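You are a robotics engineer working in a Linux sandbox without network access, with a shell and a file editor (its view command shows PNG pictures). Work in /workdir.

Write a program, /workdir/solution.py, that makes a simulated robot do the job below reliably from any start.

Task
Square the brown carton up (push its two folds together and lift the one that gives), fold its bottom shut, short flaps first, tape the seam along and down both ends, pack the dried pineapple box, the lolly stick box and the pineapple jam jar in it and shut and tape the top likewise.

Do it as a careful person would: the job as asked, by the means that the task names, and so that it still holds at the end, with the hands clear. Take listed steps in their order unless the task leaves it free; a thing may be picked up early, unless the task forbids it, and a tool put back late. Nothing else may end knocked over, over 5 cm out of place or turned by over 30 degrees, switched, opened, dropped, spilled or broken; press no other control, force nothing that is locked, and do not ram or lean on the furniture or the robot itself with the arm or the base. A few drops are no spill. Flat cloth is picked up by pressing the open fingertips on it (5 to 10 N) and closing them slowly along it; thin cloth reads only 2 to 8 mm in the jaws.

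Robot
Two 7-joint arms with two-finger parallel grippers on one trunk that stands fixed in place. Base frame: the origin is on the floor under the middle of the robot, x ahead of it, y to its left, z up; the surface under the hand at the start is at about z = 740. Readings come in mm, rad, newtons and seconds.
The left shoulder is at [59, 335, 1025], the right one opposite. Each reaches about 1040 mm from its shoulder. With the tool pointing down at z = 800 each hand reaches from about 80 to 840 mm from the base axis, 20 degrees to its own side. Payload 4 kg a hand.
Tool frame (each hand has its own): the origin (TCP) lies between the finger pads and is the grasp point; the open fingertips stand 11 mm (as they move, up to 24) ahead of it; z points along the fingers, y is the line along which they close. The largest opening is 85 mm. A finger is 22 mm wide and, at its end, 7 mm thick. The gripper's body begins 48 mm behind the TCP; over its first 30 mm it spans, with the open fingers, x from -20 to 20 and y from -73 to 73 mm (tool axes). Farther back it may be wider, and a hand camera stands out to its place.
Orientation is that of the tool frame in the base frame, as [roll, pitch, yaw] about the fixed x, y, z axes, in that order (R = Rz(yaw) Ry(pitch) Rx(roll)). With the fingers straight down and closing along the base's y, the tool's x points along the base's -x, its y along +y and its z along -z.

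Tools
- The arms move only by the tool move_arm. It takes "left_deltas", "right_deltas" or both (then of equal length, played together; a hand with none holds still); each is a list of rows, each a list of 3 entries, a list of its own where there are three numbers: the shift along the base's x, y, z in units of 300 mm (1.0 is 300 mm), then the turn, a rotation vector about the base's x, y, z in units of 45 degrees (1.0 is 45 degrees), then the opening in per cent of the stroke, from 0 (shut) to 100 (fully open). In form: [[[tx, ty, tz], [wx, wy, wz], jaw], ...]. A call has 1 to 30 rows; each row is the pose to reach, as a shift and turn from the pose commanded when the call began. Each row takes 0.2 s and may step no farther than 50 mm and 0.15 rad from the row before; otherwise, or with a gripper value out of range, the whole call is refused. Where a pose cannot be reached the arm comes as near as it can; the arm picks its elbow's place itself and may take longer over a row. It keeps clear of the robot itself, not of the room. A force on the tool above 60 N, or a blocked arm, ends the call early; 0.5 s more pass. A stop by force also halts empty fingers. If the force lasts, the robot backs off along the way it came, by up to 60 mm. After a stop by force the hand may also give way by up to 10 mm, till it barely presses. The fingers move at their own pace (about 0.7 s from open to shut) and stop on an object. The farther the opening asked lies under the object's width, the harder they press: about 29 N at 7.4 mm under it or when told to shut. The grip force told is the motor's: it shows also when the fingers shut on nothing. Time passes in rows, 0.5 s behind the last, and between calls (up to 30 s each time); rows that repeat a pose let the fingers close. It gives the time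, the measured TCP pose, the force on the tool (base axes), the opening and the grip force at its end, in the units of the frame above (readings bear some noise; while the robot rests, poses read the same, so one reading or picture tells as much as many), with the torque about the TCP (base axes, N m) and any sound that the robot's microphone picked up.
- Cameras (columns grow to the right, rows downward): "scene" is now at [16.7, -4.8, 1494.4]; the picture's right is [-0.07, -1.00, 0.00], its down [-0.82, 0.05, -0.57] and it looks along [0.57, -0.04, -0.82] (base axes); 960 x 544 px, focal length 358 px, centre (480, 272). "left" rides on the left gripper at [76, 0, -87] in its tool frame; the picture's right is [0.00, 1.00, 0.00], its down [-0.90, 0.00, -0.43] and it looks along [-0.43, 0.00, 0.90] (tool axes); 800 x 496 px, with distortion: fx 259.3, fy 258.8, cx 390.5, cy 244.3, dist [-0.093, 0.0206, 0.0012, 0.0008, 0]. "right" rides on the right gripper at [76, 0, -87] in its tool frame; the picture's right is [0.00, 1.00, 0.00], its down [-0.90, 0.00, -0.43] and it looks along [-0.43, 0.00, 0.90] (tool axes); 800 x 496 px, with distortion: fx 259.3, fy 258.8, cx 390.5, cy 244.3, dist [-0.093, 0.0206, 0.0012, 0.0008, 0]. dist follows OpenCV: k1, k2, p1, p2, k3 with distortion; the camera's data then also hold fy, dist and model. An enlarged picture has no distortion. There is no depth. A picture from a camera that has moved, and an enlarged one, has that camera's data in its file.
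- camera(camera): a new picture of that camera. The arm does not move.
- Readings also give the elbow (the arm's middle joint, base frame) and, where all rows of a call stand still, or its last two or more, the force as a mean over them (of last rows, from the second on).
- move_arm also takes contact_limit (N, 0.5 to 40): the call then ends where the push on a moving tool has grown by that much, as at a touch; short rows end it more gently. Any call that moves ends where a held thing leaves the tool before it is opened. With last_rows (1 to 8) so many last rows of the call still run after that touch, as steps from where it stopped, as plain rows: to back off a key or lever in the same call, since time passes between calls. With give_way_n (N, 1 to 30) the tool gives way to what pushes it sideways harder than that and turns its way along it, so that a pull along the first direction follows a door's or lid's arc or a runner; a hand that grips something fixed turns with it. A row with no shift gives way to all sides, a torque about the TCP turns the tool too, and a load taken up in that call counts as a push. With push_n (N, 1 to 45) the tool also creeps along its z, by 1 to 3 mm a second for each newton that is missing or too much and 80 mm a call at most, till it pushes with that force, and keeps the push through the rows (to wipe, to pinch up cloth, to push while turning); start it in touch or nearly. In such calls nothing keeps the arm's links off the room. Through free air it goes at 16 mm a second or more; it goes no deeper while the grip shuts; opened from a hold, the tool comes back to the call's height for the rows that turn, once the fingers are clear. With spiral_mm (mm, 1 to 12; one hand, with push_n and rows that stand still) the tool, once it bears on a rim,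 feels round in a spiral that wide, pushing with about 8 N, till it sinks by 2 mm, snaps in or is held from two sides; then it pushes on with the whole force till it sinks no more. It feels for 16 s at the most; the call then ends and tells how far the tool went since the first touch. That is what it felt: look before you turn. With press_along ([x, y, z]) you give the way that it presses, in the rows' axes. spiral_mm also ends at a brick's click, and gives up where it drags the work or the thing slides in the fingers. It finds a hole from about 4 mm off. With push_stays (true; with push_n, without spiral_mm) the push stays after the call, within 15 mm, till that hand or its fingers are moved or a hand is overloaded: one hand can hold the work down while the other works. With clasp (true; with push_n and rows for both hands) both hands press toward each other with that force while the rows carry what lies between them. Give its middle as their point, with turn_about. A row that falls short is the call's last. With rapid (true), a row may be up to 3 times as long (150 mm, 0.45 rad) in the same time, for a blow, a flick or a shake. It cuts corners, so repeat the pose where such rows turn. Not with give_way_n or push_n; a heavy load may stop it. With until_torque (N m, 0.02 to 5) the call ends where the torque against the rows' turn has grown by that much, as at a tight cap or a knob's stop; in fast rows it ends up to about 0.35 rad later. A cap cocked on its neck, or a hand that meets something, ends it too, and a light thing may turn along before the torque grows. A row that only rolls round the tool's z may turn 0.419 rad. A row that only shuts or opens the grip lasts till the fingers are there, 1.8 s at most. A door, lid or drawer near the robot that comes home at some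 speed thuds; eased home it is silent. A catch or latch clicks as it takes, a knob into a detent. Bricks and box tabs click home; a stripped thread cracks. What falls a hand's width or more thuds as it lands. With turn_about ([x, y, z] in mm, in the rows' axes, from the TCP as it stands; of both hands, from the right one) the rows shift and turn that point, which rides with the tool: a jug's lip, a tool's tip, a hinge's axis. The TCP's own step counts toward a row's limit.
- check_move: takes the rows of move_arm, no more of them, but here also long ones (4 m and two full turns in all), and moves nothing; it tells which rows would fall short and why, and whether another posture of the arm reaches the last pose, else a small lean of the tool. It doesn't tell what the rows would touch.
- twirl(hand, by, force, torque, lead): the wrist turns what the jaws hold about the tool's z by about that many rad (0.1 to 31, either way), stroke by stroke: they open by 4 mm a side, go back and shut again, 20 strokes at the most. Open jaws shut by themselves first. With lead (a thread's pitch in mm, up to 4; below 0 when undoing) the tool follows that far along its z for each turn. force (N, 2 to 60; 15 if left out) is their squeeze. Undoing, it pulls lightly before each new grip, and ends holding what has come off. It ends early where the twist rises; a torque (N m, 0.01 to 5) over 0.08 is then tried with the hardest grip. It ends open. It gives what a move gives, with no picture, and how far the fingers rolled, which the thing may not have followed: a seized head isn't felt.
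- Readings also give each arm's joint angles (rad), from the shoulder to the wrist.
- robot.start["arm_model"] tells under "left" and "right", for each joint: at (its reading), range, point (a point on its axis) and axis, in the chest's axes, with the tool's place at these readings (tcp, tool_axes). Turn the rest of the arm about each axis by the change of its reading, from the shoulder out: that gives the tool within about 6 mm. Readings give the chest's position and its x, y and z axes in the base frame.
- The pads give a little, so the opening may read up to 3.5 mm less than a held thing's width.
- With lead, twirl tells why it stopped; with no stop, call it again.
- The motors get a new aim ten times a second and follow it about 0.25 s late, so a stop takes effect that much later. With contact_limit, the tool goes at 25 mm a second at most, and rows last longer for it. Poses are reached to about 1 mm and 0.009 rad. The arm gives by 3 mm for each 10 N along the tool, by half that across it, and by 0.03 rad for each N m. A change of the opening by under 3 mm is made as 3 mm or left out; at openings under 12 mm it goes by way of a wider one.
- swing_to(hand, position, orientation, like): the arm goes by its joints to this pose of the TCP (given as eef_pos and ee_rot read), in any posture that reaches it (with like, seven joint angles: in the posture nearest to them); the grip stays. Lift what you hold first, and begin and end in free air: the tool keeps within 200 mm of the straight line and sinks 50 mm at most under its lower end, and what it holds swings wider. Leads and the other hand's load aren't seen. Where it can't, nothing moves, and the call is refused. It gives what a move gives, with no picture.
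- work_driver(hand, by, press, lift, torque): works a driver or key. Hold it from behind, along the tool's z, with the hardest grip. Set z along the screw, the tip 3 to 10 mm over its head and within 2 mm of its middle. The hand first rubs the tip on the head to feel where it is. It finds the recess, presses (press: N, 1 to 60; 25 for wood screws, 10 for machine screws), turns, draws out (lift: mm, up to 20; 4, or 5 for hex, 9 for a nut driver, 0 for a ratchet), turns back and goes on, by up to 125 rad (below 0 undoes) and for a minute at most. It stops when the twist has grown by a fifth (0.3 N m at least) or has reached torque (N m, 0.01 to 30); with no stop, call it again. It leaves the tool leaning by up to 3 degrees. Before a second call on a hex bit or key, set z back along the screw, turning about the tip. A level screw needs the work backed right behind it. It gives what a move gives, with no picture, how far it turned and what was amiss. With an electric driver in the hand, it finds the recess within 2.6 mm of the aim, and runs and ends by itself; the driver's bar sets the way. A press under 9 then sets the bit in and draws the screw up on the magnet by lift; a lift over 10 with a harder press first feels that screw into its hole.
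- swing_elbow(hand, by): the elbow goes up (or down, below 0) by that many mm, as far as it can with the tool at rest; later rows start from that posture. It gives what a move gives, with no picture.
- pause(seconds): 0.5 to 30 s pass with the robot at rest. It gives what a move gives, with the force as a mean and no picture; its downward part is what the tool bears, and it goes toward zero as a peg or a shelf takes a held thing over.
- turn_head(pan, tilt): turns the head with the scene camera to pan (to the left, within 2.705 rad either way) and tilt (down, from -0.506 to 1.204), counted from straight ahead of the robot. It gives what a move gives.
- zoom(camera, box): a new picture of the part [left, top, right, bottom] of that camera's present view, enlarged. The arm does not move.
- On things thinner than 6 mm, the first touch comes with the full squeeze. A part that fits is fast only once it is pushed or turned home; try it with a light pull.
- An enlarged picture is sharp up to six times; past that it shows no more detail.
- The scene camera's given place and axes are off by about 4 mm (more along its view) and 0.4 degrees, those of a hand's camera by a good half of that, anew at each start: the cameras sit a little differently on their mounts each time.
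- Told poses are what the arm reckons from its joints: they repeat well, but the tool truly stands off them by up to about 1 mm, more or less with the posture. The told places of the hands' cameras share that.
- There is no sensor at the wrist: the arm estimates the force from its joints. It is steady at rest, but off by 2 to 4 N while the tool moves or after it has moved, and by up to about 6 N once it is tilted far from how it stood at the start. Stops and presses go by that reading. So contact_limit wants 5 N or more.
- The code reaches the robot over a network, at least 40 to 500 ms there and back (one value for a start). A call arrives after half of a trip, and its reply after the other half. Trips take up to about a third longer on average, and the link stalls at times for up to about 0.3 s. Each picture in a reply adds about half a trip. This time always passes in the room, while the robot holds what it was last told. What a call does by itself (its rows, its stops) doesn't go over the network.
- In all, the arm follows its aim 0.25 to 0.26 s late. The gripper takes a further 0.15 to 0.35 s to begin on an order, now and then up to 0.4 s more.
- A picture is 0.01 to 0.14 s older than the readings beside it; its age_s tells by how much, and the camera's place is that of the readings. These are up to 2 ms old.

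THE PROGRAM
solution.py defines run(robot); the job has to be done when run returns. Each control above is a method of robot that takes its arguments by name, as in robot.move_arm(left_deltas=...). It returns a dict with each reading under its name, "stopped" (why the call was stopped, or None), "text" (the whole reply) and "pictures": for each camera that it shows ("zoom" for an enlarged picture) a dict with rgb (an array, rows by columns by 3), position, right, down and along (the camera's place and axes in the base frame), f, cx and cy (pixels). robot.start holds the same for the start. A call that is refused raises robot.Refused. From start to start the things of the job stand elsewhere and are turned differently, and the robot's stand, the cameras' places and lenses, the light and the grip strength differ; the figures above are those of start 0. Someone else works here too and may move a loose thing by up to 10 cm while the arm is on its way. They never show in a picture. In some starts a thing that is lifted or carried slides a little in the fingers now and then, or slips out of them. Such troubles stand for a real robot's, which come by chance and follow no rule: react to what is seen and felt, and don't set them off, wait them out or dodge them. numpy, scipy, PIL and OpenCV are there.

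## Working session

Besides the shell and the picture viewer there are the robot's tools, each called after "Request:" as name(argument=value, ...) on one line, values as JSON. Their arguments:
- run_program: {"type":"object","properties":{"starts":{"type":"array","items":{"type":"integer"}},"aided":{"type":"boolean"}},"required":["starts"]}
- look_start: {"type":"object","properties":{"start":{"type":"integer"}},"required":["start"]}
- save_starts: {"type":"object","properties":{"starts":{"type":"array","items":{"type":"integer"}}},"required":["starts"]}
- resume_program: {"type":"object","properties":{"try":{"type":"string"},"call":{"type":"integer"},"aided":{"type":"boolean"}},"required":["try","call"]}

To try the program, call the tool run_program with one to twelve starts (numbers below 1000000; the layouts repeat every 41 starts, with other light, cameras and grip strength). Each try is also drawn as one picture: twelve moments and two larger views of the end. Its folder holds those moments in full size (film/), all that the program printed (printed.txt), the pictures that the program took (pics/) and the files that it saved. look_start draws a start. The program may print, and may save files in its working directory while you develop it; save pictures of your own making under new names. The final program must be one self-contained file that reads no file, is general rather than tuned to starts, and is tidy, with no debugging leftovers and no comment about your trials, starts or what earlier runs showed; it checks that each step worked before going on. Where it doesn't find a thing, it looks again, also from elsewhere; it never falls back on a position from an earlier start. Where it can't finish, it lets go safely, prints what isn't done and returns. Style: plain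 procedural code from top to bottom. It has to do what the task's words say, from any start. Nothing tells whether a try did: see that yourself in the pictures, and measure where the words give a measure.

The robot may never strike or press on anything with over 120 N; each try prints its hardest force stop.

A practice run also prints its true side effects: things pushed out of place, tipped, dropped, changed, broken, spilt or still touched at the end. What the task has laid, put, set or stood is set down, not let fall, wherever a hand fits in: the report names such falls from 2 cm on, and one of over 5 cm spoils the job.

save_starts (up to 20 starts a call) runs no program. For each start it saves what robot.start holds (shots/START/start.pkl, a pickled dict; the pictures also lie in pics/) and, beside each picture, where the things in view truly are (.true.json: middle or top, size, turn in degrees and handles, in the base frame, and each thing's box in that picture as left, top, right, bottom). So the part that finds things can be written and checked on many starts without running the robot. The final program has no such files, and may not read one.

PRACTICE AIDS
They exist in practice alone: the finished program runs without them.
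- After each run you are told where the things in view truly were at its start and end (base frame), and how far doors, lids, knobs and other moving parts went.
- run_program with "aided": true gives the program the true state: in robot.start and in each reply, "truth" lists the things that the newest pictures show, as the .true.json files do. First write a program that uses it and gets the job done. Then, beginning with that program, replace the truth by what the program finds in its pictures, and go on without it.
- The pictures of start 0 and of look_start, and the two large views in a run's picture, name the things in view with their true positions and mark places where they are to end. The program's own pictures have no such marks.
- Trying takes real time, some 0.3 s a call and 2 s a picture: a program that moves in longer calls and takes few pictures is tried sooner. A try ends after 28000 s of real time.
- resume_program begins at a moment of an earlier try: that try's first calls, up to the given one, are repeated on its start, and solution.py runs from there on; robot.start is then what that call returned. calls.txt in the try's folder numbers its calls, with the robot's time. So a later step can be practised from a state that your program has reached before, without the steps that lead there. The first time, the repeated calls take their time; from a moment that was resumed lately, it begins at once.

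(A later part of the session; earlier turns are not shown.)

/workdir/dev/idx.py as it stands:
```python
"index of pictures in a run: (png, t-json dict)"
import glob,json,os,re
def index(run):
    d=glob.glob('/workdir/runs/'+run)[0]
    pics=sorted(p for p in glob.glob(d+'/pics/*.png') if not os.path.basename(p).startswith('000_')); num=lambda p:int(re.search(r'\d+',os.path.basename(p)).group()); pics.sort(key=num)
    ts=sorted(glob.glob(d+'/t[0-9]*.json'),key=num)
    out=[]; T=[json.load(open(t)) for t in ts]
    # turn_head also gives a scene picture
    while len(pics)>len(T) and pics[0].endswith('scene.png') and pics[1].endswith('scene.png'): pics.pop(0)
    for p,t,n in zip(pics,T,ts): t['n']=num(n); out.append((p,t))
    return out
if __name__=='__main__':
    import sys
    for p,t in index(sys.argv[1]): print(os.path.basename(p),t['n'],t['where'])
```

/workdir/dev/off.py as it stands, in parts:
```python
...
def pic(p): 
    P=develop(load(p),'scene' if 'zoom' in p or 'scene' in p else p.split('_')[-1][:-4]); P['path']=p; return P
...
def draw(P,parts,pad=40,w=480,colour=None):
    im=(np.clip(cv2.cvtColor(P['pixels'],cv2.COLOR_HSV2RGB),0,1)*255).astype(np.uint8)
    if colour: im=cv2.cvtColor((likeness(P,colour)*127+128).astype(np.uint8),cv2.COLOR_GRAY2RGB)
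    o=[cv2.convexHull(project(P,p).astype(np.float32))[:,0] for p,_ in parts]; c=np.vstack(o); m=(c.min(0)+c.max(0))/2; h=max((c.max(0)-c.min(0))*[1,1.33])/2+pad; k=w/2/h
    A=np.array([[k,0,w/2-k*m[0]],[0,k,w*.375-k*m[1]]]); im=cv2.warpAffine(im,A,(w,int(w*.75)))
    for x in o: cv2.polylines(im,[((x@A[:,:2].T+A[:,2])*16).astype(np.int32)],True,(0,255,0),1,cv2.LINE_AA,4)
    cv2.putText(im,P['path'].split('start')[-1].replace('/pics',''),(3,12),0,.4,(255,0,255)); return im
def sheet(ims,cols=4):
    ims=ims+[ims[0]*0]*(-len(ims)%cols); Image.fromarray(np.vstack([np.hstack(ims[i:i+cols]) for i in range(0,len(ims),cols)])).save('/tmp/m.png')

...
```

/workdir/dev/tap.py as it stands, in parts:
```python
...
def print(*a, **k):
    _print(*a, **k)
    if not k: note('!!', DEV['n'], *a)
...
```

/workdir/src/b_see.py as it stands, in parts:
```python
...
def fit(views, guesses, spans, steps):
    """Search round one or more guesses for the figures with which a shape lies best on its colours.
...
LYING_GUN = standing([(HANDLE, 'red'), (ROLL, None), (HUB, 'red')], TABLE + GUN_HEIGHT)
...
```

View /workdir/runs/070_start321/film.png

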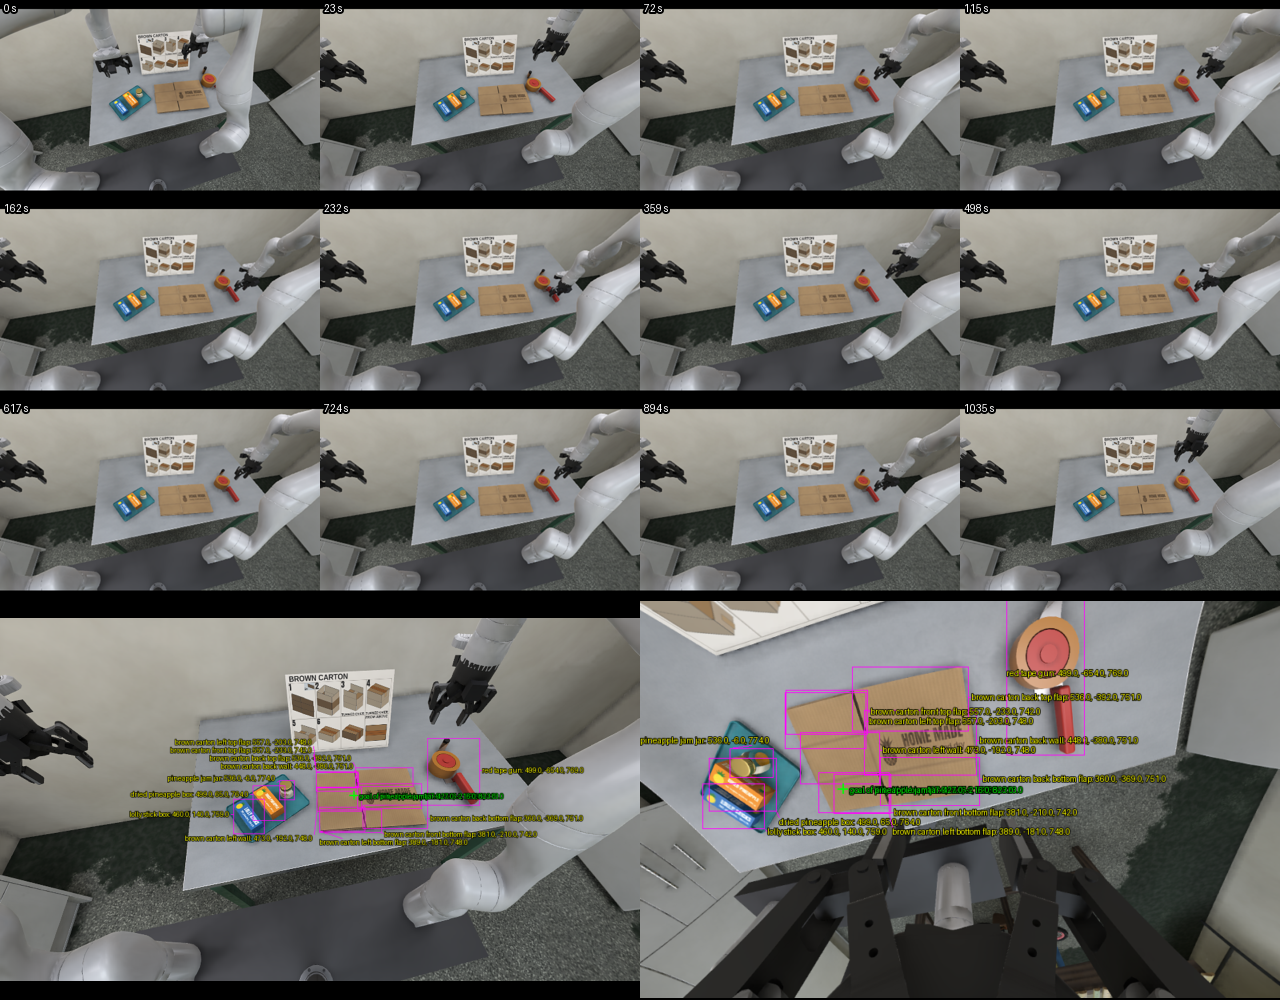

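```bash
cd /workdir; cat src/b_see.py | head -330
```

```text
# ---------------------------------------------------------------- pictures

def project(picture, points):
    view = (np.asarray(points, float) - picture['position']) @ picture['axes']
    return picture['centre'] + picture['f'] * view[..., :2] / np.maximum(view[..., 2:], 10)


def sample(picture, points):
    """The pixels at those of the points that are in the picture."""
    spots = project(picture, points).reshape(-1, 2).round().astype(int)
    spots = spots[((spots >= 0) & (spots < picture['pixels'].shape[1::-1])).all(1)]
    return picture['pixels'][spots[:, 1], spots[:, 0]]


def develop(raw, camera):
    """Straighten a picture, balance its colours on the grey table, and turn them to hue, saturation and value."""
    f, centre, rgb = raw['f'], np.array([raw['cx'], raw['cy']]), np.asarray(raw['rgb'])
    if 'dist' in raw:
        lens = np.array([[f, 0, centre[0]], [0, raw['fy'], centre[1]], [0, 0, 1]])
        f, centre = 2 * f, 2 * centre
        straight = np.array([[f, 0, centre[0]], [0, f, centre[1]], [0, 0, 1]])
        size = 2 * rgb.shape[1], 2 * rgb.shape[0]
        maps = cv2.initUndistortRectifyMap(lens, np.array(raw['dist'], float), None, straight, size, cv2.CV_32FC1)
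        rgb = cv2.remap(rgb, *maps, cv2.INTER_LINEAR)
    rgb = cv2.GaussianBlur(rgb.astype(np.float32) / 255, (0, 0), 1)
    axes = np.column_stack([raw['right'], raw['down'], raw['along']])
    shift, rotation = state['mounts'][camera]
    picture = dict(position=raw['position'] + axes @ shift, axes=rotation @ axes, f=f, centre=centre, pixels=rgb)
    grey = sample(picture, np.mgrid[300:750:10, -750:400:10, TABLE:TABLE + 1].T)
    grey = grey[(grey.max(1) < .97) & (grey.min(1) > np.maximum(.25, .7 * grey.max(1)))]
    if len(grey) > 30:
        rgb /= np.median(grey / grey.mean(1, keepdims=True), axis=0)
    picture['pixels'] = cv2.cvtColor(rgb, cv2.COLOR_RGB2HSV)
    return picture


def photo(camera):
    return develop(state['robot'].camera(camera=camera)['pictures'][camera], camera)


def zoom_on(spot, reach):
    """An enlarged picture from the head of what lies within `reach` to the left and right of a spot."""
    view = state['view']
    size = np.array(view['pixels'].shape[1::-1])
    distance = (spot - view['position']) @ view['axes'][:, 2]
    half = size * min(view['f'] * reach / distance / size[0], .5)
    middle = np.clip(project(view, spot), half, size - half)
    box = np.r_[middle - half, middle + half].round().astype(int).tolist()
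    return develop(state['robot'].zoom(camera='scene', box=box)['pictures']['zoom'], 'scene')


def photo_from_above(spot, height=1190):
    """Take a picture with a free hand from a height over a spot, or from as near there as the arm reaches."""
    hand = min(HANDS, key=lambda hand: (hand in state['held'], np.linalg.norm(spot - SHOULDERS[hand])))
    way = level(spot - AHEAD * 45 - SHOULDERS[hand], 0)
    way *= np.clip(np.linalg.norm(way), 280, 590) / np.linalg.norm(way)
    pose = level(SHOULDERS[hand] + way, height - 87), frame(-UP, AHEAD), 85
    approach(**{hand: [(level(pose[0], max(pose[0][2], aim(hand)[0][2])),) + pose[1:], pose]})
    picture = photo(hand)
    rest(hand)
    return picture


def outline(picture, points):
    return cv2.convexHull(project(picture, points).astype(np.float32))[:, 0]


def likeness(picture, colour):
    """A map that is 1 on a colour, -1 on the table and the tray, -0.4 on what may hide the colour, -0.1 in glare."""
    hue, saturation, value = cv2.split(picture['pixels'])

    def share(name):
        middle, width, least = COLOURS[name]
        return (np.abs(wrap(hue - middle)) < width) * (value > .06) * np.clip((saturation - least) / .12 + .5, 0, 1)

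    other = -.4 - .6 * np.maximum((saturation < .25) * (value > .22), share('teal'))
    other[value > .94] = -.1
    if colour == 'orange':
        # Card in the shade looks nearly orange, so on the carton more saturation is asked for.
        points, _ = carton_model()[0](*state['seen']['carton'][:3])[0]
        saturation -= cv2.fillConvexPoly(np.zeros_like(value), outline(picture, points).astype(np.int32), .15)
    return (other + share(colour) * (1 - other)).astype(np.float32)


def overlap(picture, maps, parts):
    """The likeness summed within the outlines of convex parts, listed from back to front, and their area."""
    outlines = [outline(picture, points) for points, _ in parts]
    corners, size = np.vstack(outlines), picture['pixels'].shape[1::-1]
    low, high = np.clip([corners.min(0) - 1, corners.max(0) + 2], 0, size).astype(int)
    sums = np.zeros(2)
    if (high <= low).any():
        return sums
    canvas = np.zeros((high - low)[::-1], np.uint8)
    for k, polygon in enumerate(outlines):
        cv2.fillConvexPoly(canvas, ((polygon - low) * 16).round().astype(np.int32), k + 1, shift=4)
    for k, (_, colour) in enumerate(parts):
        if colour:
            mask = (canvas == k + 1).view(np.uint8)
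            mean = cv2.mean(maps[colour][low[1]:high[1], low[0]:high[0]], mask)[0]
            sums += cv2.countNonZero(mask) * np.array([mean, 1])
    return sums


def fit(views, guesses, spans, steps):
    """Search round one or more guesses for the figures with which a shape lies best on its colours.

    `views` are pairs of a picture and the shape in it. Gives the figures and the mean
    likeness within the shape, or -1 if much of it is out of the first picture.
    """
    guesses = np.atleast_2d(guesses)
    maps = [{colour: likeness(picture, colour) for colour in {colour for _, colour in shape(*guesses[0])} if colour}
            for picture, shape in views]
    weights = np.array([(picture['position'][2] - TABLE) / picture['f'] for picture, _ in views]) ** 2

    def sums(figures):
        return weights @ [overlap(picture, colours, shape(*figures)) for (picture, shape), colours in zip(views, maps)]

    def misfit(figures):
        return -sums(figures)[0]

    def descend(guess):
        ranges = [middle + step * np.arange(-(span // step), span // step + 1)
                  for middle, span, step in zip(guess, spans, steps)]
        figures = np.array(min(itertools.product(*ranges), key=misfit), float)
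        bounds = figures[:, None] + np.outer(steps, [-4, 4])
        for scale in (.6, -.25, .1):
            simplex = figures + np.vstack([np.zeros(len(figures)), np.diag(steps) * scale])
            figures = minimize(misfit, figures, method='Nelder-Mead', bounds=bounds,
                               options=dict(initial_simplex=simplex, xatol=.1, fatol=np.inf)).x
        return figures

    best = min(map(descend, guesses), key=misfit)
    total, area = sums(best)
    picture, shape = views[0]
    points = np.vstack([points for points, _ in shape(*best)])
    return best, total / area if area and len(sample(picture, points)) > .6 * len(points) else -1


# ---------------------------------------------------------------- the shapes of things

def block(*limits):
    return np.array(list(itertools.product(*limits)), float)


def drum(x, y, radius, heights):
    return np.array([[x + radius * cos(a), y + radius * sin(a), z] for a in range(0, 360, 15) for z in heights])


def bevelled(x, y, z):
    return np.vstack([block(*([x, y, z] + np.outer(1 - .7 * row, [3.6, -3.6]))) for row in np.eye(3)])


def placed(parts, position, axes):
    return [(position + points @ axes.T, colour) for points, colour in parts]


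def standing(parts, height=TABLE):
    """The shape of a thing on the table, as a function of its x, y and yaw."""
    return lambda x, y, yaw=0: placed(parts, np.array([x, y, height]), turn(UP, yaw))


def tube(x, y, yaw, angle=2):
    """The carton with all flaps open, lying on a long wall with its short walls raised by an angle."""
    rise, out = 160 * np.array([cos(angle), sin(angle)]), CARD * np.array([-sin(angle), cos(angle)])
    left, right = np.array([[-108 - rise[0] / 2, CARD], [108 - rise[0] / 2, CARD]])
    long = [left - [0, CARD], right - [0, CARD], left + rise + [0, CARD], right + rise + [0, CARD]]
    short = [left + out, left + rise + out, right - out, right + rise - out]
    points = [[a, side * end, z] for walls, end in ((long, 128), (short, 124)) for a, z in walls for side in (-1, 1)]
    return standing([(np.array(points), 'card')])(x, y, yaw)


def height_at(roll, shut):
    """The height of the carton's middle when it is rolled about its length and touches the table."""
    ends = [HALF_HIGH if shut > end else LONG_HINGE[1] + FLAP - 1 for end in (0, 1)]
    return TABLE + HALF_WIDE * abs(cos(roll)) + max(ends[1] * sin(roll), -ends[0] * sin(roll))


def carton_shape(roll, shut, flaps, upright):
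    """The squared carton, rolled about its length, with so many ends shut and the last one's flaps at an angle.

    `upright` lists the long flaps of that end which still stand: -1 is the near one and 1 the far one.
    """
    points = []
    for end, side in enumerate((-1, 1)):
        angle = 0 if shut <= end else flaps if shut == end + 1 else 90
        across, along = LONG_HINGE[0] - 80 * sin(angle), LONG_HINGE[1] + 80 * cos(angle)
        points += [block((-108, 108), (-83, 83), [side * 49]), block((-108, 108), (-across, across), [side * along]),
                   block((-113, 113), (-78, 78), [side * (45 if angle else 124)])]
    parts = [np.vstack(points) @ turn(AHEAD, -90 - roll).T]
    parts += [block((-108, 108), (side * 80, side * 83), (0, LONG_HINGE[1] + 80)) for side in upright]
    return standing([(points, 'card') for points in parts], height_at(roll, shut))


def good_shape(name):
    """The shape of a box, or of the jar's lid, as a function of its x, y, yaw, z and tilt; at first, on the tray."""
    half = np.array(SIZES[name]) / 2

    def box(x, y, yaw, z=TABLE + 4 + half[2], tilt=0):
        parts = [(block(*np.outer(half, [-1, 1])), 'orange' if name == PINEAPPLE else 'blue')]
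        return placed(parts, np.array([x, y, z]), attitude(yaw, tilt))

    def lid(x, y, yaw=0, z=TABLE + 4 + 2 * half[2], tilt=0):
        parts = [(drum(0, 0, 21.5, (-6.5 * sin(tilt), 6.5 * sin(tilt))), 'gold')]
        return placed(parts, np.array([x, y, z]), attitude(yaw, tilt))

    return lid if name == JAR else box


def hang_of(angle, u, w):
    """Where the right hand's TCP is on the gun, and the hand's axes in the gun's, when it hangs at an angle."""
    return np.array([u, GUN_GRIP[1], w]), frame([sin(angle), 0, -cos(angle)], np.array([cos(angle), 0, sin(angle)]))


def attitude(yaw, pitch=0, roll=0):
    return turn(UP, yaw) @ turn(RIGHT, pitch) @ turn(AHEAD, roll)


def red_bar(x, y, yaw, z=TABLE + GUN_HEIGHT, pitch=0):
    """The core of the gun's handle."""
    return placed([(BAR, 'red')], np.array([x, y, z]), attitude(yaw, pitch))


def gun_at(x, y, yaw, z, pitch, roll):
    """The middle and the axes of the gun, from the middle of its handle and its attitude."""
    axes = attitude(yaw, pitch, roll)
    return [x, y, z] - axes @ HANDLE.mean(0), axes


def fallen_gun(eye):
    """The shape of the gun in any attitude, as it is seen from a point."""
    def shape(*figures):
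        centre, axes = gun_at(*figures)
        return placed(WHOLE_GUN if (eye - centre) @ axes[:, 2] > 0 else WHOLE_GUN[::-1], centre, axes)
    return shape


HANDLE, ROLL, HUB = bevelled((-153, -22), (-27, -5), (-19, 19)), drum(38, 9, 53.5, (-24, 24.5)), drum(38, 9, 36, [25])
PLATE = np.array([[u, v, -28] for u, v in ((-40, 23), (67, 23), (146, -49), (138, -57), (-40, -33))])
WHOLE_GUN = [(PLATE, None), (HUB * [1, 1, -1], 'red'), (HANDLE, 'red'), (drum(*ROLLER[:2], 12, (-24, 24)), 'orange'),
             (ROLL, 'orange'), (HUB, 'red')]
BAR = block((-58, 58), (-11, 11), (-11, 11))
LYING_GUN = standing([(HANDLE, 'red'), (ROLL, None), (HUB, 'red')], TABLE + GUN_HEIGHT)
HELD_GUN = [(ROLL, 'orange'), (HUB, 'red'), (HANDLE, 'red')]
HAND = np.vstack([block((-11, 11), (-48, 0, 48), [15]), block((-20, 20), (-73, 0, 73), (-35, -90)),
                  block((-55, 100), (-20, 20), [-84])])
TRAY = standing([(block((-88, 88), (-128, 128), (0, 11)), 'teal')])


# ---------------------------------------------------------------- finding things

def seek(name, shape, steps, least, reach, yaw_span=90, region=(480, -150, 240, 640), views=('head', 'hand')):
    """Find a thing where it was last, else anywhere on the table, else from a free hand above the table.

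    Gives its figures: x, y and, with more steps, its yaw and opening angle. `least` is the likeness it needs.
    """
    count, last = len(steps), state['seen'].get(name)

    def anywhere(picture):
        return fit([(picture, shape)], [*region[:2], -90, 45][:count], (*region[2:], yaw_span, 45), steps)

    for view in ('last',) * (last is not None) + views:
        if view == 'hand':
            picture = photo_from_above(level((620, region[1]) if last is None else last, 0) + AHEAD * 80)
            figures, quality = anywhere(picture)
        else:
            guess = last[:count] if view == 'last' else anywhere(photo('scene'))[0]
            picture = zoom_on(level(guess, TABLE + 60), reach)
            spans = (2 * steps[0], 2 * steps[1]) + ((yaw_span, 45) if state['attempt'] else steps[2:])
            figures, quality = fit([(picture, shape)], guess, spans, steps)
        if quality > least:
            state['seen'][name], state['picture'] = figures, picture
            return figures
    raise Hitch(f'the {name} is not to be found')


def find_tray_edge():
    _, y, yaw = seek('tray', TRAY, (40, 40, 30), 0, 420)
    return y - 90 * abs(sin(yaw)) - 130 * abs(cos(yaw))


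def spot_fallen_gun():
    """Find the gun's handle from three sides, and try on it all the ways the gun may lie."""
    state['seen'].pop('gun', None)
    spot = level(seek('gun', red_bar, (20, 20, 20), .2, 400, region=(480, -380, 240, 420)), TABLE + GUN_HEIGHT)
    spot += (state['picture']['position'] - spot) * .1
    pictures = [photo_from_above(spot + AHEAD * 110 + RIGHT * side) for side in (-110, 130)]
    pictures.append(state['picture'])
    (x, y, yaw, z, pitch), quality = fit([(picture, red_bar) for picture in pictures], (*spot[:2], 0, 860, 0),
                                         (120, 120, 80, 100, 60), (24, 24, 26, 25, 30))
    if quality < .3:
        raise Hitch('it is not clear how the gun lies')
    guesses = [(x, y, yaw + 90 - 90 * end, z, pitch * end, roll) for end in (1, -1) for roll in (0, 90, 180, 270)]
    views = [(picture, fallen_gun(picture['position'])) for picture in pictures]
    return gun_at(*fit(views, guesses, (0, 0, 12, 0, 12, 30), (15, 15, 12, 15, 12, 30))[0])


def spot_gun():
    """The gun's middle and axes."""
    try:
        figures = seek('gun', LYING_GUN, (25, 25, 20), .6, 400, 180, views=('head',))
    except Hitch:
        return spot_fallen_gun()
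    return level(figures, TABLE + GUN_HEIGHT), attitude(figures[2])


def grip_yaw(name, x, yaw=0):
    """The yaw of the left hand on one of the goods; on the round jar, one that suits the arm's reach."""
    return 90 + (x - 500) / 7 if name == JAR else -45 + wrap(yaw + 45, 180)


def spot_good(name):
    """The middle and yaw of one of the goods on the tray."""
    figures = seek(name, good_shape(name), SEARCH[name][0], .15, 300, region=(*state['seen']['tray'][:2], 200, 225))
    return level(figures, TABLE + 4 + SIZES[name][2] / 2), grip_yaw(name, figures[0], *figures[2:])


def spot_fallen_good(name):
    """Search the table, the carton and the space behind it for one of the goods, and look at it from three sides.

    Gives its middle, yaw and tilt. For a jar on its side, the lid stands for the middle.
    """
    shape, middle, height = good_shape(name), np.array([470, 70, 785]), SIZES[name][2]

    def search(pictures, x, y, z, spans, steps):
        guesses = [(x, y, 0, z, tilt) for tilt in ((0, 90) if name == JAR else (0,))]
        return fit([(picture, shape) for picture in pictures], guesses, spans, steps)

    pictures = [zoom_on(middle, 650)] + [photo_from_above(state['carton']['centre'] + AHEAD * x) for x in (30, 200)]
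```

```bash
cd /workdir; cat src/b_see.py | tail -n +331
```

```text
    finds = [search([picture], *middle, (260, 480, 60, 0, 0), (24, 24, 60, 2, 2)) for picture in pictures]
    spot = level(max(finds, key=lambda find: (find[0][0] < middle[0] + 260, find[1]))[0], middle[2])
    # The lid mirrors the lamps into a camera on its left.
    pictures = [zoom_on(spot, 300)] + [photo_from_above(spot + AHEAD * x + RIGHT * 30) for x in (-30, 100)]
    (x, y, yaw, z, tilt), quality = search(pictures, *spot[:2], 815, (48, 48, 80, 60, 0), (16, 16, 26, 20, 10))
    if quality < -.1:
        raise Hitch(f'the {name} is not to be found')
    if name != JAR:
        return np.array([x, y, max(z, TABLE + height / 2)]), grip_yaw(name, x, yaw), abs(tilt)
    if abs(tilt) < 45:
        return np.array([x, y, max(z, TABLE + height) - height / 2]), grip_yaw(name, x), 0
    return np.array([x, y, max(z - 4, TABLE + 20)]), grip_yaw(name, x) + wrap(yaw - grip_yaw(name, x), 180), 90


def is_packed(name, spot):
    """Whether one of the goods shows from above at its spot in the carton."""
    top = spot[2] + (SIZES[name][2] / 2 if name == JAR else 0)
    view = photo_from_above(spot + AHEAD * 45 + RIGHT * 30), good_shape(name)
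    return fit([view], (*spot[:2], -90, top), (30, 30, 0, 0), (15, 15, 10, 3))[1] > 0


def look_closer(picture, shape, centre, yaw, steps, least):
    """The middle and yaw of a thing in a new picture, moved or not; the given ones where glare hides its colour."""
    figures, quality = fit([(picture, shape)], [*centre[:2], yaw][:len(steps)], (120, 120, 40), steps)
    return (level(figures, centre[2]), [*figures, yaw][2]) if quality > least else (centre, yaw)


def measure_hang():
    """See how the gun hangs in the right hand, and give the angle."""
    position, axes = measured('right')

    def shape(*figures):
        offset, rotation = hang_of(*figures)
        return placed(HELD_GUN, position - axes @ rotation.T @ offset, axes @ rotation.T)

    figures, quality = fit([(photo('right'), shape)], (85, -122, 0), (48, 24, 10), (6, 12, 10))
    if quality < .45:
        raise Hitch('the gun does not hang in the fingers')
    state['held']['right'] = hang_of(*figures)
    return figures[0]


def carton_model():
    """The carton's shape as it should be by now, and the steps of the search for it."""
    carton = state['carton']
    if carton['roll'] == 0:
        return tube, (40, 40, 20, 20) if carton['angle'] > 10 else (40, 40, 15)
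    return carton_shape(carton['roll'], carton['shut'], carton['flaps'], carton['upright']), (30, 30, 15)


def find_carton():
    """Look at the carton, and note its middle, its yaw and, while it is being squared, the angle of its walls."""
    carton = state['carton']
    figures = seek('carton', *carton_model(), .65, 450)
    middle = -45 if carton['roll'] in (90, 270) else -90
    figures[2] = middle + wrap(figures[2] - middle, 180)
    carton.update(centre=level(figures, height_at(carton['roll'], carton['shut'])), yaw=figures[2],
                  angle=[*figures, carton['angle']][3])
    return carton


def expect_carton(centre, yaw, **changes):
    state['carton'].update(changes)
    state['seen']['carton'] = np.array([centre[0], centre[1], yaw, state['carton']['angle']])


def check_unmoved(limit=11):
    """With the hands at the carton or on their way, make sure that it still is where it was seen; gives its figures."""
    shape, before = carton_model()[0], state['seen']['carton']
    state['picture'] = zoom_on(level(before, TABLE + 60), 450)
    view = state['picture'], lambda x, y, yaw: shape(x, y, yaw, *before[3:])
    figures, quality = fit([view], before[:3], (90, 90, 15), (30, 30, 15))
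    if quality < .4:
        return before
    if np.linalg.norm((figures - before[:3]) * [1, 1, 1.5]) > limit:
        raise Hitch('the carton has been moved')
    return figures


def follow_carton():
    """Note how far the carton has crept under the fingers."""
    carton = state['carton']
    figures = state['seen']['carton'] = check_unmoved(25)
    carton.update(centre=level(figures, carton['centre'][2]), yaw=figures[2])


def carton_frame():
    ex = heading(state['carton']['yaw'])
    return state['carton']['centre'], ex, np.cross(UP, ex)


def tint(picture, along, across, heights):
    """The median hue, saturation and value of a patch of the carton, given in its axes from its middle."""
    carton = state['carton']
    pixels = sample(picture, carton['centre'] + block(along, across, heights) @ turn(UP, carton['yaw']).T)
    return np.median(pixels, axis=0) if len(pixels) else np.zeros(3)


def lit(across, height):
    """Whether a strip along the top of the carton last seen is bright, as card is that faces up."""
    along = range(-80, 81, 5)
    wall = tint(state['picture'], along, [-HALF_WIDE], np.arange(755, 825, 5) - state['carton']['centre'][2])
    return tint(state['picture'], along, [across], [height])[2] > 1.23 * wall[2]


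def taped(picture, along, heights):
    """Whether a patch of the carton is more saturated on both sides of the seam's line than farther out."""
    card = tint(picture, along, (-52, -46, -40, 40, 46, 52), heights)[1]
    return all(tint(picture, along, side * np.arange(6, 18, 3), heights)[1] > card + .06 for side in (-1, 1))


def seam_taped(pictures, spots, height=HALF_HIGH):
    return all(any(taped(picture, spot + np.arange(-8, 9, 4), [height]) for picture in pictures) for spot in spots)


def calibrate_hand(hand, picture):
    """Find how a hand's camera sits on its mount, from the outlines of the open fingertips."""
    position, axes = measured(hand)
    brightness = np.sqrt(cv2.GaussianBlur(picture['pixels'][..., 2], (0, 0), 1))
    shifts = np.mgrid[-8:8.1:.5, -8:8.1:.5, -8:8.1:1].reshape(3, -1).T
    fingertip = np.array([[9.8, 48, 9.5], [9.8, 42.5, 9.5], [-12, 42.5, 9.5], [-12, 42.5, -2]])
    contrast = 0
    for side in (-1, 1):
        corners = position + fingertip * [1, side, 1] @ axes.T
        for start, end in zip(corners, corners[1:]):
            across = unit(project(picture, end) - project(picture, start))[::-1] * [-2 * side, 2 * side]
            spots = project(picture, np.linspace(start, end, 10)[1:-1] - (shifts @ picture['axes'].T)[:, None])
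            outer, inner = (cv2.remap(brightness, (spots + k * across).astype(np.float32), None, cv2.INTER_LINEAR)
                            for k in (1, -1))
            contrast += np.sqrt(np.maximum(outer - inner, 0)).mean(1)
    shift = shifts[contrast.argmax()]
    state['mounts'][hand] = state['mounts'][hand][0] + shift, np.eye(3)
    picture['position'] += picture['axes'] @ shift


def calibrate():
    """Set the hands' cameras right by their fingertips, and the head's by what they see of the flat carton."""
    guess = state['seen']['carton'][:3]
    approach(**{hand: (level(guess, TABLE + 215) + RIGHT * side * 125, frame(-UP, AHEAD), 85)
                for hand, side in HANDS.items()})
    pictures = [photo(hand) for hand in HANDS]
    for hand, picture in zip(HANDS, pictures):
        calibrate_hand(hand, picture)
    pictures.append(zoom_on(level(guess, TABLE), 450))
    left, right, head = (level(fit([(picture, tube)], guess, (0, 0, 0), (20, 20, 8))[0], TABLE) for picture in pictures)
    if np.linalg.norm(left - right) > 10 or np.linalg.norm(head - level(guess, TABLE)) > 8:
        raise Hitch('the cameras disagree about the flat carton')
    told, true = (unit(spot - pictures[2]['position']) for spot in (head, (left + right) / 2))
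    state['mounts']['scene'] = np.zeros(3), cv2.Rodrigues(np.cross(told, true))[0] @ state['mounts']['scene'][1]
    return (left + right) / 2
```

```bash
cd /workdir; cat dev/off.py; cat dev/build.py; head -60 runs/070_start321/calls.txt | cut -c1-170
```

```text
"offline access to the vision code"
import sys,time; sys.path.insert(0,'/workdir/dev')
from idx import index
from vis import load, Image
exec(open('/workdir/src/a_base.py').read()+open('/workdir/src/b_see.py').read())
np.set_printoptions(precision=1,suppress=True,linewidth=220)
def nomount(): state['mounts']={c:(np.zeros(3),np.eye(3)) for c in('scene','left','right')}
nomount()
def pic(p): 
    P=develop(load(p),'scene' if 'zoom' in p or 'scene' in p else p.split('_')[-1][:-4]); P['path']=p; return P
def truebox(t):
    T=t['all']; return (np.array(T['brown carton']['centre'])+T['brown carton back wall']['centre'])/2,T['brown carton']['yaw'],180-T['brown carton back wall']['now']
def draw(P,parts,pad=40,w=480,colour=None):
    im=(np.clip(cv2.cvtColor(P['pixels'],cv2.COLOR_HSV2RGB),0,1)*255).astype(np.uint8)
    if colour: im=cv2.cvtColor((likeness(P,colour)*127+128).astype(np.uint8),cv2.COLOR_GRAY2RGB)
    o=[cv2.convexHull(project(P,p).astype(np.float32))[:,0] for p,_ in parts]; c=np.vstack(o); m=(c.min(0)+c.max(0))/2; h=max((c.max(0)-c.min(0))*[1,1.33])/2+pad; k=w/2/h
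    A=np.array([[k,0,w/2-k*m[0]],[0,k,w*.375-k*m[1]]]); im=cv2.warpAffine(im,A,(w,int(w*.75)))
    for x in o: cv2.polylines(im,[((x@A[:,:2].T+A[:,2])*16).astype(np.int32)],True,(0,255,0),1,cv2.LINE_AA,4)
    cv2.putText(im,P['path'].split('start')[-1].replace('/pics',''),(3,12),0,.4,(255,0,255)); return im
def sheet(ims,cols=4):
    ims=ims+[ims[0]*0]*(-len(ims)%cols); Image.fromarray(np.vstack([np.hstack(ims[i:i+cols]) for i in range(0,len(ims),cols)])).save('/tmp/m.png')

def cal(I):
    nomount(); o=[]
    for p,t in I:
        if 'calibrate' in (t['where']+[''])[0] and 'zoom' not in p:
            h=p.split('_')[-1][:-4]; state['reply']=t['reply']; P=pic(p); calibrate_hand(h,P); c,y,a=truebox(t)
            f,q,_=fit(P,lambda x,y,w:tube(x,y,w,2),[c[0],c[1],y],(0,0,0),(8,8,4)); o.append(f-[c[0],c[1],y])
    return o
"build.py MODE FIRST LAST [TRY]: MODE aid = truth, see = vision + log, final"
import os,sys,glob,pickle,py_compile
mode=sys.argv[1]; R=lambda p:open('/workdir/'+p).read()
s=R('src/a_base.py')+(R('src/b_see.py') if mode!='aid' else '')+R('src/c_job.py')
if mode!='final':
    first,last=int(sys.argv[2]),int(sys.argv[3]); saved=''
    if len(sys.argv)>4:
        t=sys.argv[4].split('_')+['*']; d=glob.glob(f'/workdir/runs/{int(t[0]):03d}_start{t[1]}')[0]; b=open(f'{d}/state{first}.pkl','rb').read(); saved=b.hex(); print('resume',d.split('/')[-1],'call',pickle.loads(b)['n'])
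    s+=R('dev/tap.py')+(R('dev/aid.py') if mode=='aid' else R('dev/cmp.py'))+f'\nFIRST,LAST={first},{last}\nSAVED="{saved}"\n'
if os.environ.get('X'): s+=R(os.environ['X'])
open('/workdir/solution.py','w').write(s); py_compile.compile('/workdir/solution.py',doraise=True)
1 3.2 s swing_to
2 6.4 s swing_to
3 9.7 s swing_to
4 13.1 s swing_to
5 16.6 s swing_to
6 20.1 s swing_to
7 21.2 s turn_head
8 21.4 s camera
9 21.8 s camera
10 22.4 s zoom
11 22.8 s camera
12 23.7 s zoom
13 24.1 s camera
14 26.6 s zoom
15 26.9 s zoom
16 29.0 s move_arm
17 29.2 s camera
18 30.9 s move_arm
19 31.1 s camera
20 33.8 s move_arm
21 37.2 s move_arm
22 38.8 s move_arm
23 42.2 s move_arm
24 43.9 s move_arm
25 46.4 s move_arm
26 48.5 s move_arm
27 48.6 s zoom
28 51.9 s move_arm
29 52.1 s camera
30 53.6 s move_arm
31 53.8 s camera
32 56.3 s move_arm
33 59.8 s move_arm
34 61.7 s move_arm
35 63.2 s move_arm
36 64.7 s move_arm
37 66.4 s move_arm
38 69.2 s move_arm
39 69.4 s zoom
40 71.8 s move_arm
41 72.0 s camera
42 73.8 s move_arm
43 74.0 s camera
44 76.5 s move_arm
45 80.7 s move_arm
46 82.4 s move_arm
47 83.9 s move_arm
48 85.5 s move_arm
49 87.3 s move_arm
50 90.2 s move_arm
51 90.4 s zoom
52 93.5 s move_arm
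53 93.6 s camera
54 95.2 s move_arm
55 95.3 s camera
56 97.8 s move_arm
57 101.3 s move_arm
58 102.8 s move_arm
59 104.2 s move_arm
60 105.7 s move_arm
```

```bash
cd /workdir; cat > /tmp/t.py <<'E'
exec(open('/workdir/dev/off.py').read())
d='/workdir/runs/070_start321/pics/'
ims=[]
for n,g in (('018_zoom',(490,-560,0)),('020_right',(490,-560,0)),('023_right',(490,-560,0)),('033_zoom',(500,-656,0)),('036_right',(500,-656,0)),('038_right',(500,-656,0)),('048_zoom',(500,-656,0)),('051_right',(500,-656,0)),('053_right',(500,-656,0)),('063_zoom',(500,-656,0)),('066_right',(500,-656,0)),('078_zoom',(500,-656,0))):
    P=pic(d+n+'.png')
    f,q=fit([(P,LYING_GUN)],g,(120,120,40),(20,20,13))
    print(n,f,round(q,2))
    ims.append(draw(P,LYING_GUN(*f),w=320))
sheet(ims)
E
python3 /tmp/t.py
```

```text
018_zoom [ 490.1 -563.4   19.1] 0.93
020_right [ 494.  -583.6   19. ] 0.99
023_right [ 494.  -583.7   19.1] 0.99
033_zoom [ 496.7 -631.9    1.1] 0.92
036_right [ 500.  -653.7    1. ] 0.99
038_right [ 500.  -653.9    1.1] 0.99
048_zoom [ 495.9 -632.8    0.6] 0.93
051_right [ 499.5 -654.2    0.8] 0.99
053_right [ 499.5 -654.3    0.6] 0.99
063_zoom [ 496.1 -632.3    0.7] 0.93
066_right [ 499.4 -653.7    0.6] 0.99
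078_zoom [ 496.2 -631.     1. ] 0.93
```

View /tmp/m.png

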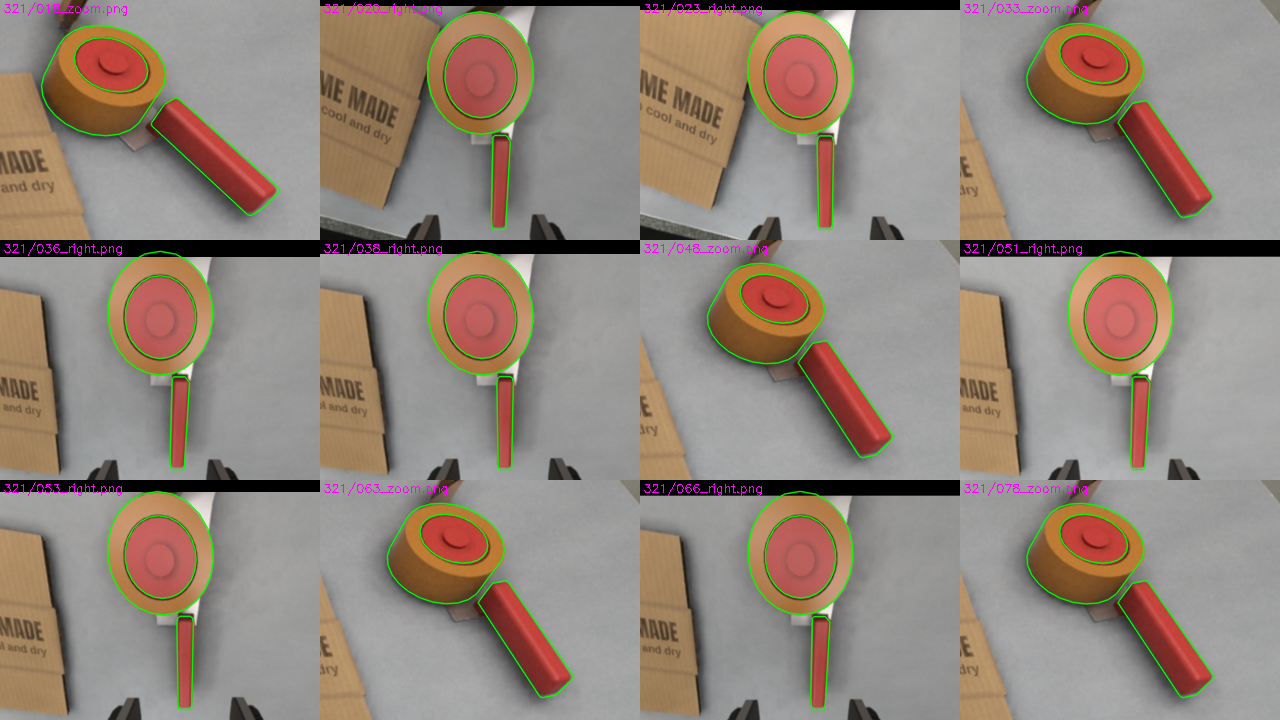

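```bash
cd /workdir; cat runs/070_start301/printed.txt; echo; cat runs/070_start338/printed.txt; grep -n -i -E "stop|force" runs/070_start301/calls.txt | head; sed -n 320,450p src/c_job.py
```

```text
While trying to tape the bottom to one end: stopped in row 14 (left hand): the force on the tool passed its limit at 60 N (the readings are from after the stop)
While trying to tape the bottom to one end: the hand met something on its way down to the gun
While trying to tape the bottom to one end: the hand met something on its way down to the gun
While trying to tape the bottom to one end: the hand met something on its way down to the gun
The carton is packed and taped.

While trying to fold the bottom shut: the long flaps are not folded in
While trying to fold the bottom shut: the long flaps are not folded in
Going on, though it looks as if the long flaps are not folded in
The carton is packed and taped.
def tip_over(roll):
    """Clasp the carton by its short walls and give it a quarter turn about its length, to `roll`."""
    carton = find_carton()
    if carton['roll'] == roll:
        return
    centre, ex, skew = carton['centre'], heading(carton['yaw']), 160 * cos(carton['angle'])
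    hold = centre - np.cross(UP, ex) * (18 if roll == 270 else 0)
    goal = state['station'] + RIGHT * (30 if roll == 180 else 0)

    def clasp(*reach):
        return clasp_poses(hold, ex, HALF_LONG + np.array(reach), turn(ex, 46) @ -UP, (32, 52), -1)

    near = clasp(18, 22 + skew * .7)
    approach(**{hand: [shifted(pose, UP * 130), shifted(pose, UP * 50)] for hand, pose in near.items()})
    check_unmoved()
    if move(step=10, touch=12, **near):
        raise Hitch('a hand came down on the carton')
    move(step=8, **clasp(-3, skew * .6))
    poses = clasp(-6, -6)
    move(step=4, **poses)
    way = []
    for share, clear in [(0, 12)] + [(t, 14) for t in np.linspace(.1, 1, 10)] + [(1, -1)]:
        height = height_at(roll - 90 + 90 * share, carton['shut']) + clear
        way.append((level(centre + (goal - centre) * share, height),
                    turn(UP, (-90 - carton['yaw']) * share) @ turn(ex, -90 * share)))
    move(step=12, twist=4, **{hand: [carried(pose, centre, *stage) for stage in way] for hand, pose in poses.items()})
    angle = carton['angle']
    expect_carton(goal, -90, roll=roll, angle=90)
    move(step=8, **{hand: shifted(aim(hand), RIGHT * side * 22 + UP * 5) for hand, side in HANDS.items()})
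    move(**{hand: shifted(aim(hand), RIGHT * side * 30 + UP * 140) for hand, side in HANDS.items()})
    rest(*HANDS)
    find_carton()
    if seam_taped([state['picture']], (-55, 55), HALF_WIDE) if roll == 180 else lit(35, LONG_HINGE[1] + FLAP):
        expect_carton(goal, -90, roll=roll - 90, angle=angle)
        raise Hitch('the carton did not turn over')


def swivel(yaw):
    """Clasp the carton from the left and right, and turn it on the table to this yaw at the station."""
    carton = find_carton()
    centre = carton['centre']
    bearing = -90 + wrap(carton['yaw'] + 90, 90)
    lengthwise = abs(wrap(carton['yaw'] - bearing, 180)) < 45
    reach, angle = HALF_LONG if lengthwise else HALF_WIDE, (yaw - carton['yaw'] + 45) % 180 - 45

    def clasp(gap):
        """The hold lies beyond the middle, so that the left wrist ends clear of the right arm."""
        hold = centre + heading(bearing + 90) * 32 + UP * 12
        return clasp_poses(hold, heading(bearing), [reach + gap] * 2, -UP, (22, 22), 1)

    approach(**{hand: [shifted(pose, UP * 170), shifted(pose, UP * 60)] for hand, pose in clasp(25).items()})
    check_unmoved()
    if move(step=10, touch=12, **clasp(18)):
        raise Hitch('a hand came down on the carton')
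    move(step=5, **clasp(-6))
    goal = level(state['station'], centre[2])
    way = [(centre + (goal - centre) * t, turn(UP, angle * t)) for t in np.linspace(0, 1, 10)]
    move(step=12, twist=4, **{hand: [carried(pose, centre, *stage) for stage in way]
                              for hand, pose in clasp(-6).items()})
    expect_carton(goal, carton['yaw'] + angle)
    move(step=10, **{hand: carried(pose, centre, *way[-1]) for hand, pose in clasp(18).items()})
    move(loose=True, **{hand: [shifted(aim(hand), RIGHT * side * 50 * abs(sin(angle)) + UP * z) for z in (15, 120)]
                        for hand, side in HANDS.items()})
    rest(*HANDS)


def straight_carton():
    """Look at the carton, and bring it back to the station if it has come to stand elsewhere."""
    for _ in range(3):
        carton = find_carton()
        if np.linalg.norm((carton['centre'] - state['station'])[:2]) < 25 and abs(carton['yaw'] + 90) < 8:
            return carton_frame()
        if state['held']:
            break
        swivel(-90)
    raise Hitch('the carton does not stay at its station')


# ---------------------------------------------------------------- shutting and taping

def on_flap(aside, out, hinge, angle, reach, gap=0):
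    """A spot on the outer face of a flap that is folded in by an angle, and the way into that face."""
    along, normal = UP * cos(angle) - out * sin(angle), out * cos(angle) + UP * sin(angle)
    foot = state['carton']['centre'] + aside + out * hinge[0] + UP * hinge[1]
    return foot + along * reach + normal * (CARD / 2 + gap), -normal


def short_face(side, angle, gap=0):
    """The pose for a fingertip on the left (-1) or the right (1) short flap."""
    _, ex, ey = carton_frame()
    spot, push = on_flap(-ey * 6, ex * side, SHORT_HINGE, angle, np.interp(angle, [0, 90], [60, 44]), gap)
    return tips_at(spot, leaning(ex * side, 42 if side < 0 else 30), ex * side, 0, push)


def both_shorts(angle, gap=0):
    """The pose in which the open right hand folds the right short flap and comes to lie on both."""
    _, ex, ey = carton_frame()
    spot, _ = on_flap(ey * 53, ex, SHORT_HINGE, angle, np.interp(angle, [0, 90], [58, 69.5]), gap)
    return tips_at(spot - ex * 42.5, -UP, ey, 85, -UP)


def long_edge(side, angle, sink):
    """The pose for a fingertip on the edge of the near (-1) or the far (1) long flap."""
    _, ex, ey = carton_frame()
    spot, _ = on_flap((ex * 60 + ey * 2) * side, ey * side, LONG_HINGE, angle, FLAP, -CARD / 2 * cos(angle))
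    return tips_at(spot - UP * sink, leaning(ex * side, 38), ey, 0, -UP)


def edge_press(side, last):
    """The way along which a fingertip draws a long flap down by its edge."""
    return [long_edge(side, 0, -12)] + [long_edge(side, angle, np.interp(angle, [40, 60], [7, 5]))
                                        for angle in (0, 5, *range(10, 81, 10), last)]


def near_face(angle, gap=0):
    """The pose for a fingertip on the near long flap."""
    _, ex, ey = carton_frame()
    spot, push = on_flap(-ex * 60, -ey, LONG_HINGE, angle, 60, gap)
    return tips_at(spot, -UP + (ex + ey) * .4, ey, 0, push)


def fold_short_flaps(end):
    """Fold both short flaps in, and leave the right hand on them."""
    approach(**{hand: shifted(short_face(side, 0, 25), UP * 90) for hand, side in HANDS.items()})
    check_unmoved()
    move(step=20, **{hand: short_face(side, 0, 15) for hand, side in HANDS.items()})
    press(8, **{hand: [short_face(side, a) for a in np.linspace(0, 96, 9)] for hand, side in HANDS.items()})
    move(right=[short_face(1, a, 4) for a in (75, 55, 35)] + [shifted(short_face(1, 35, 4), UP * 70)], step=15)
    move(right=shifted(both_shorts(30, 6), UP * 70), step=15)
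    press(8, right=[both_shorts(30, 6)] + [both_shorts(a) for a in range(40, 91, 10)] + [both_shorts(90, -6)])
    state['carton'].update(shut=end, flaps=90, upright=[-1, 1])
```

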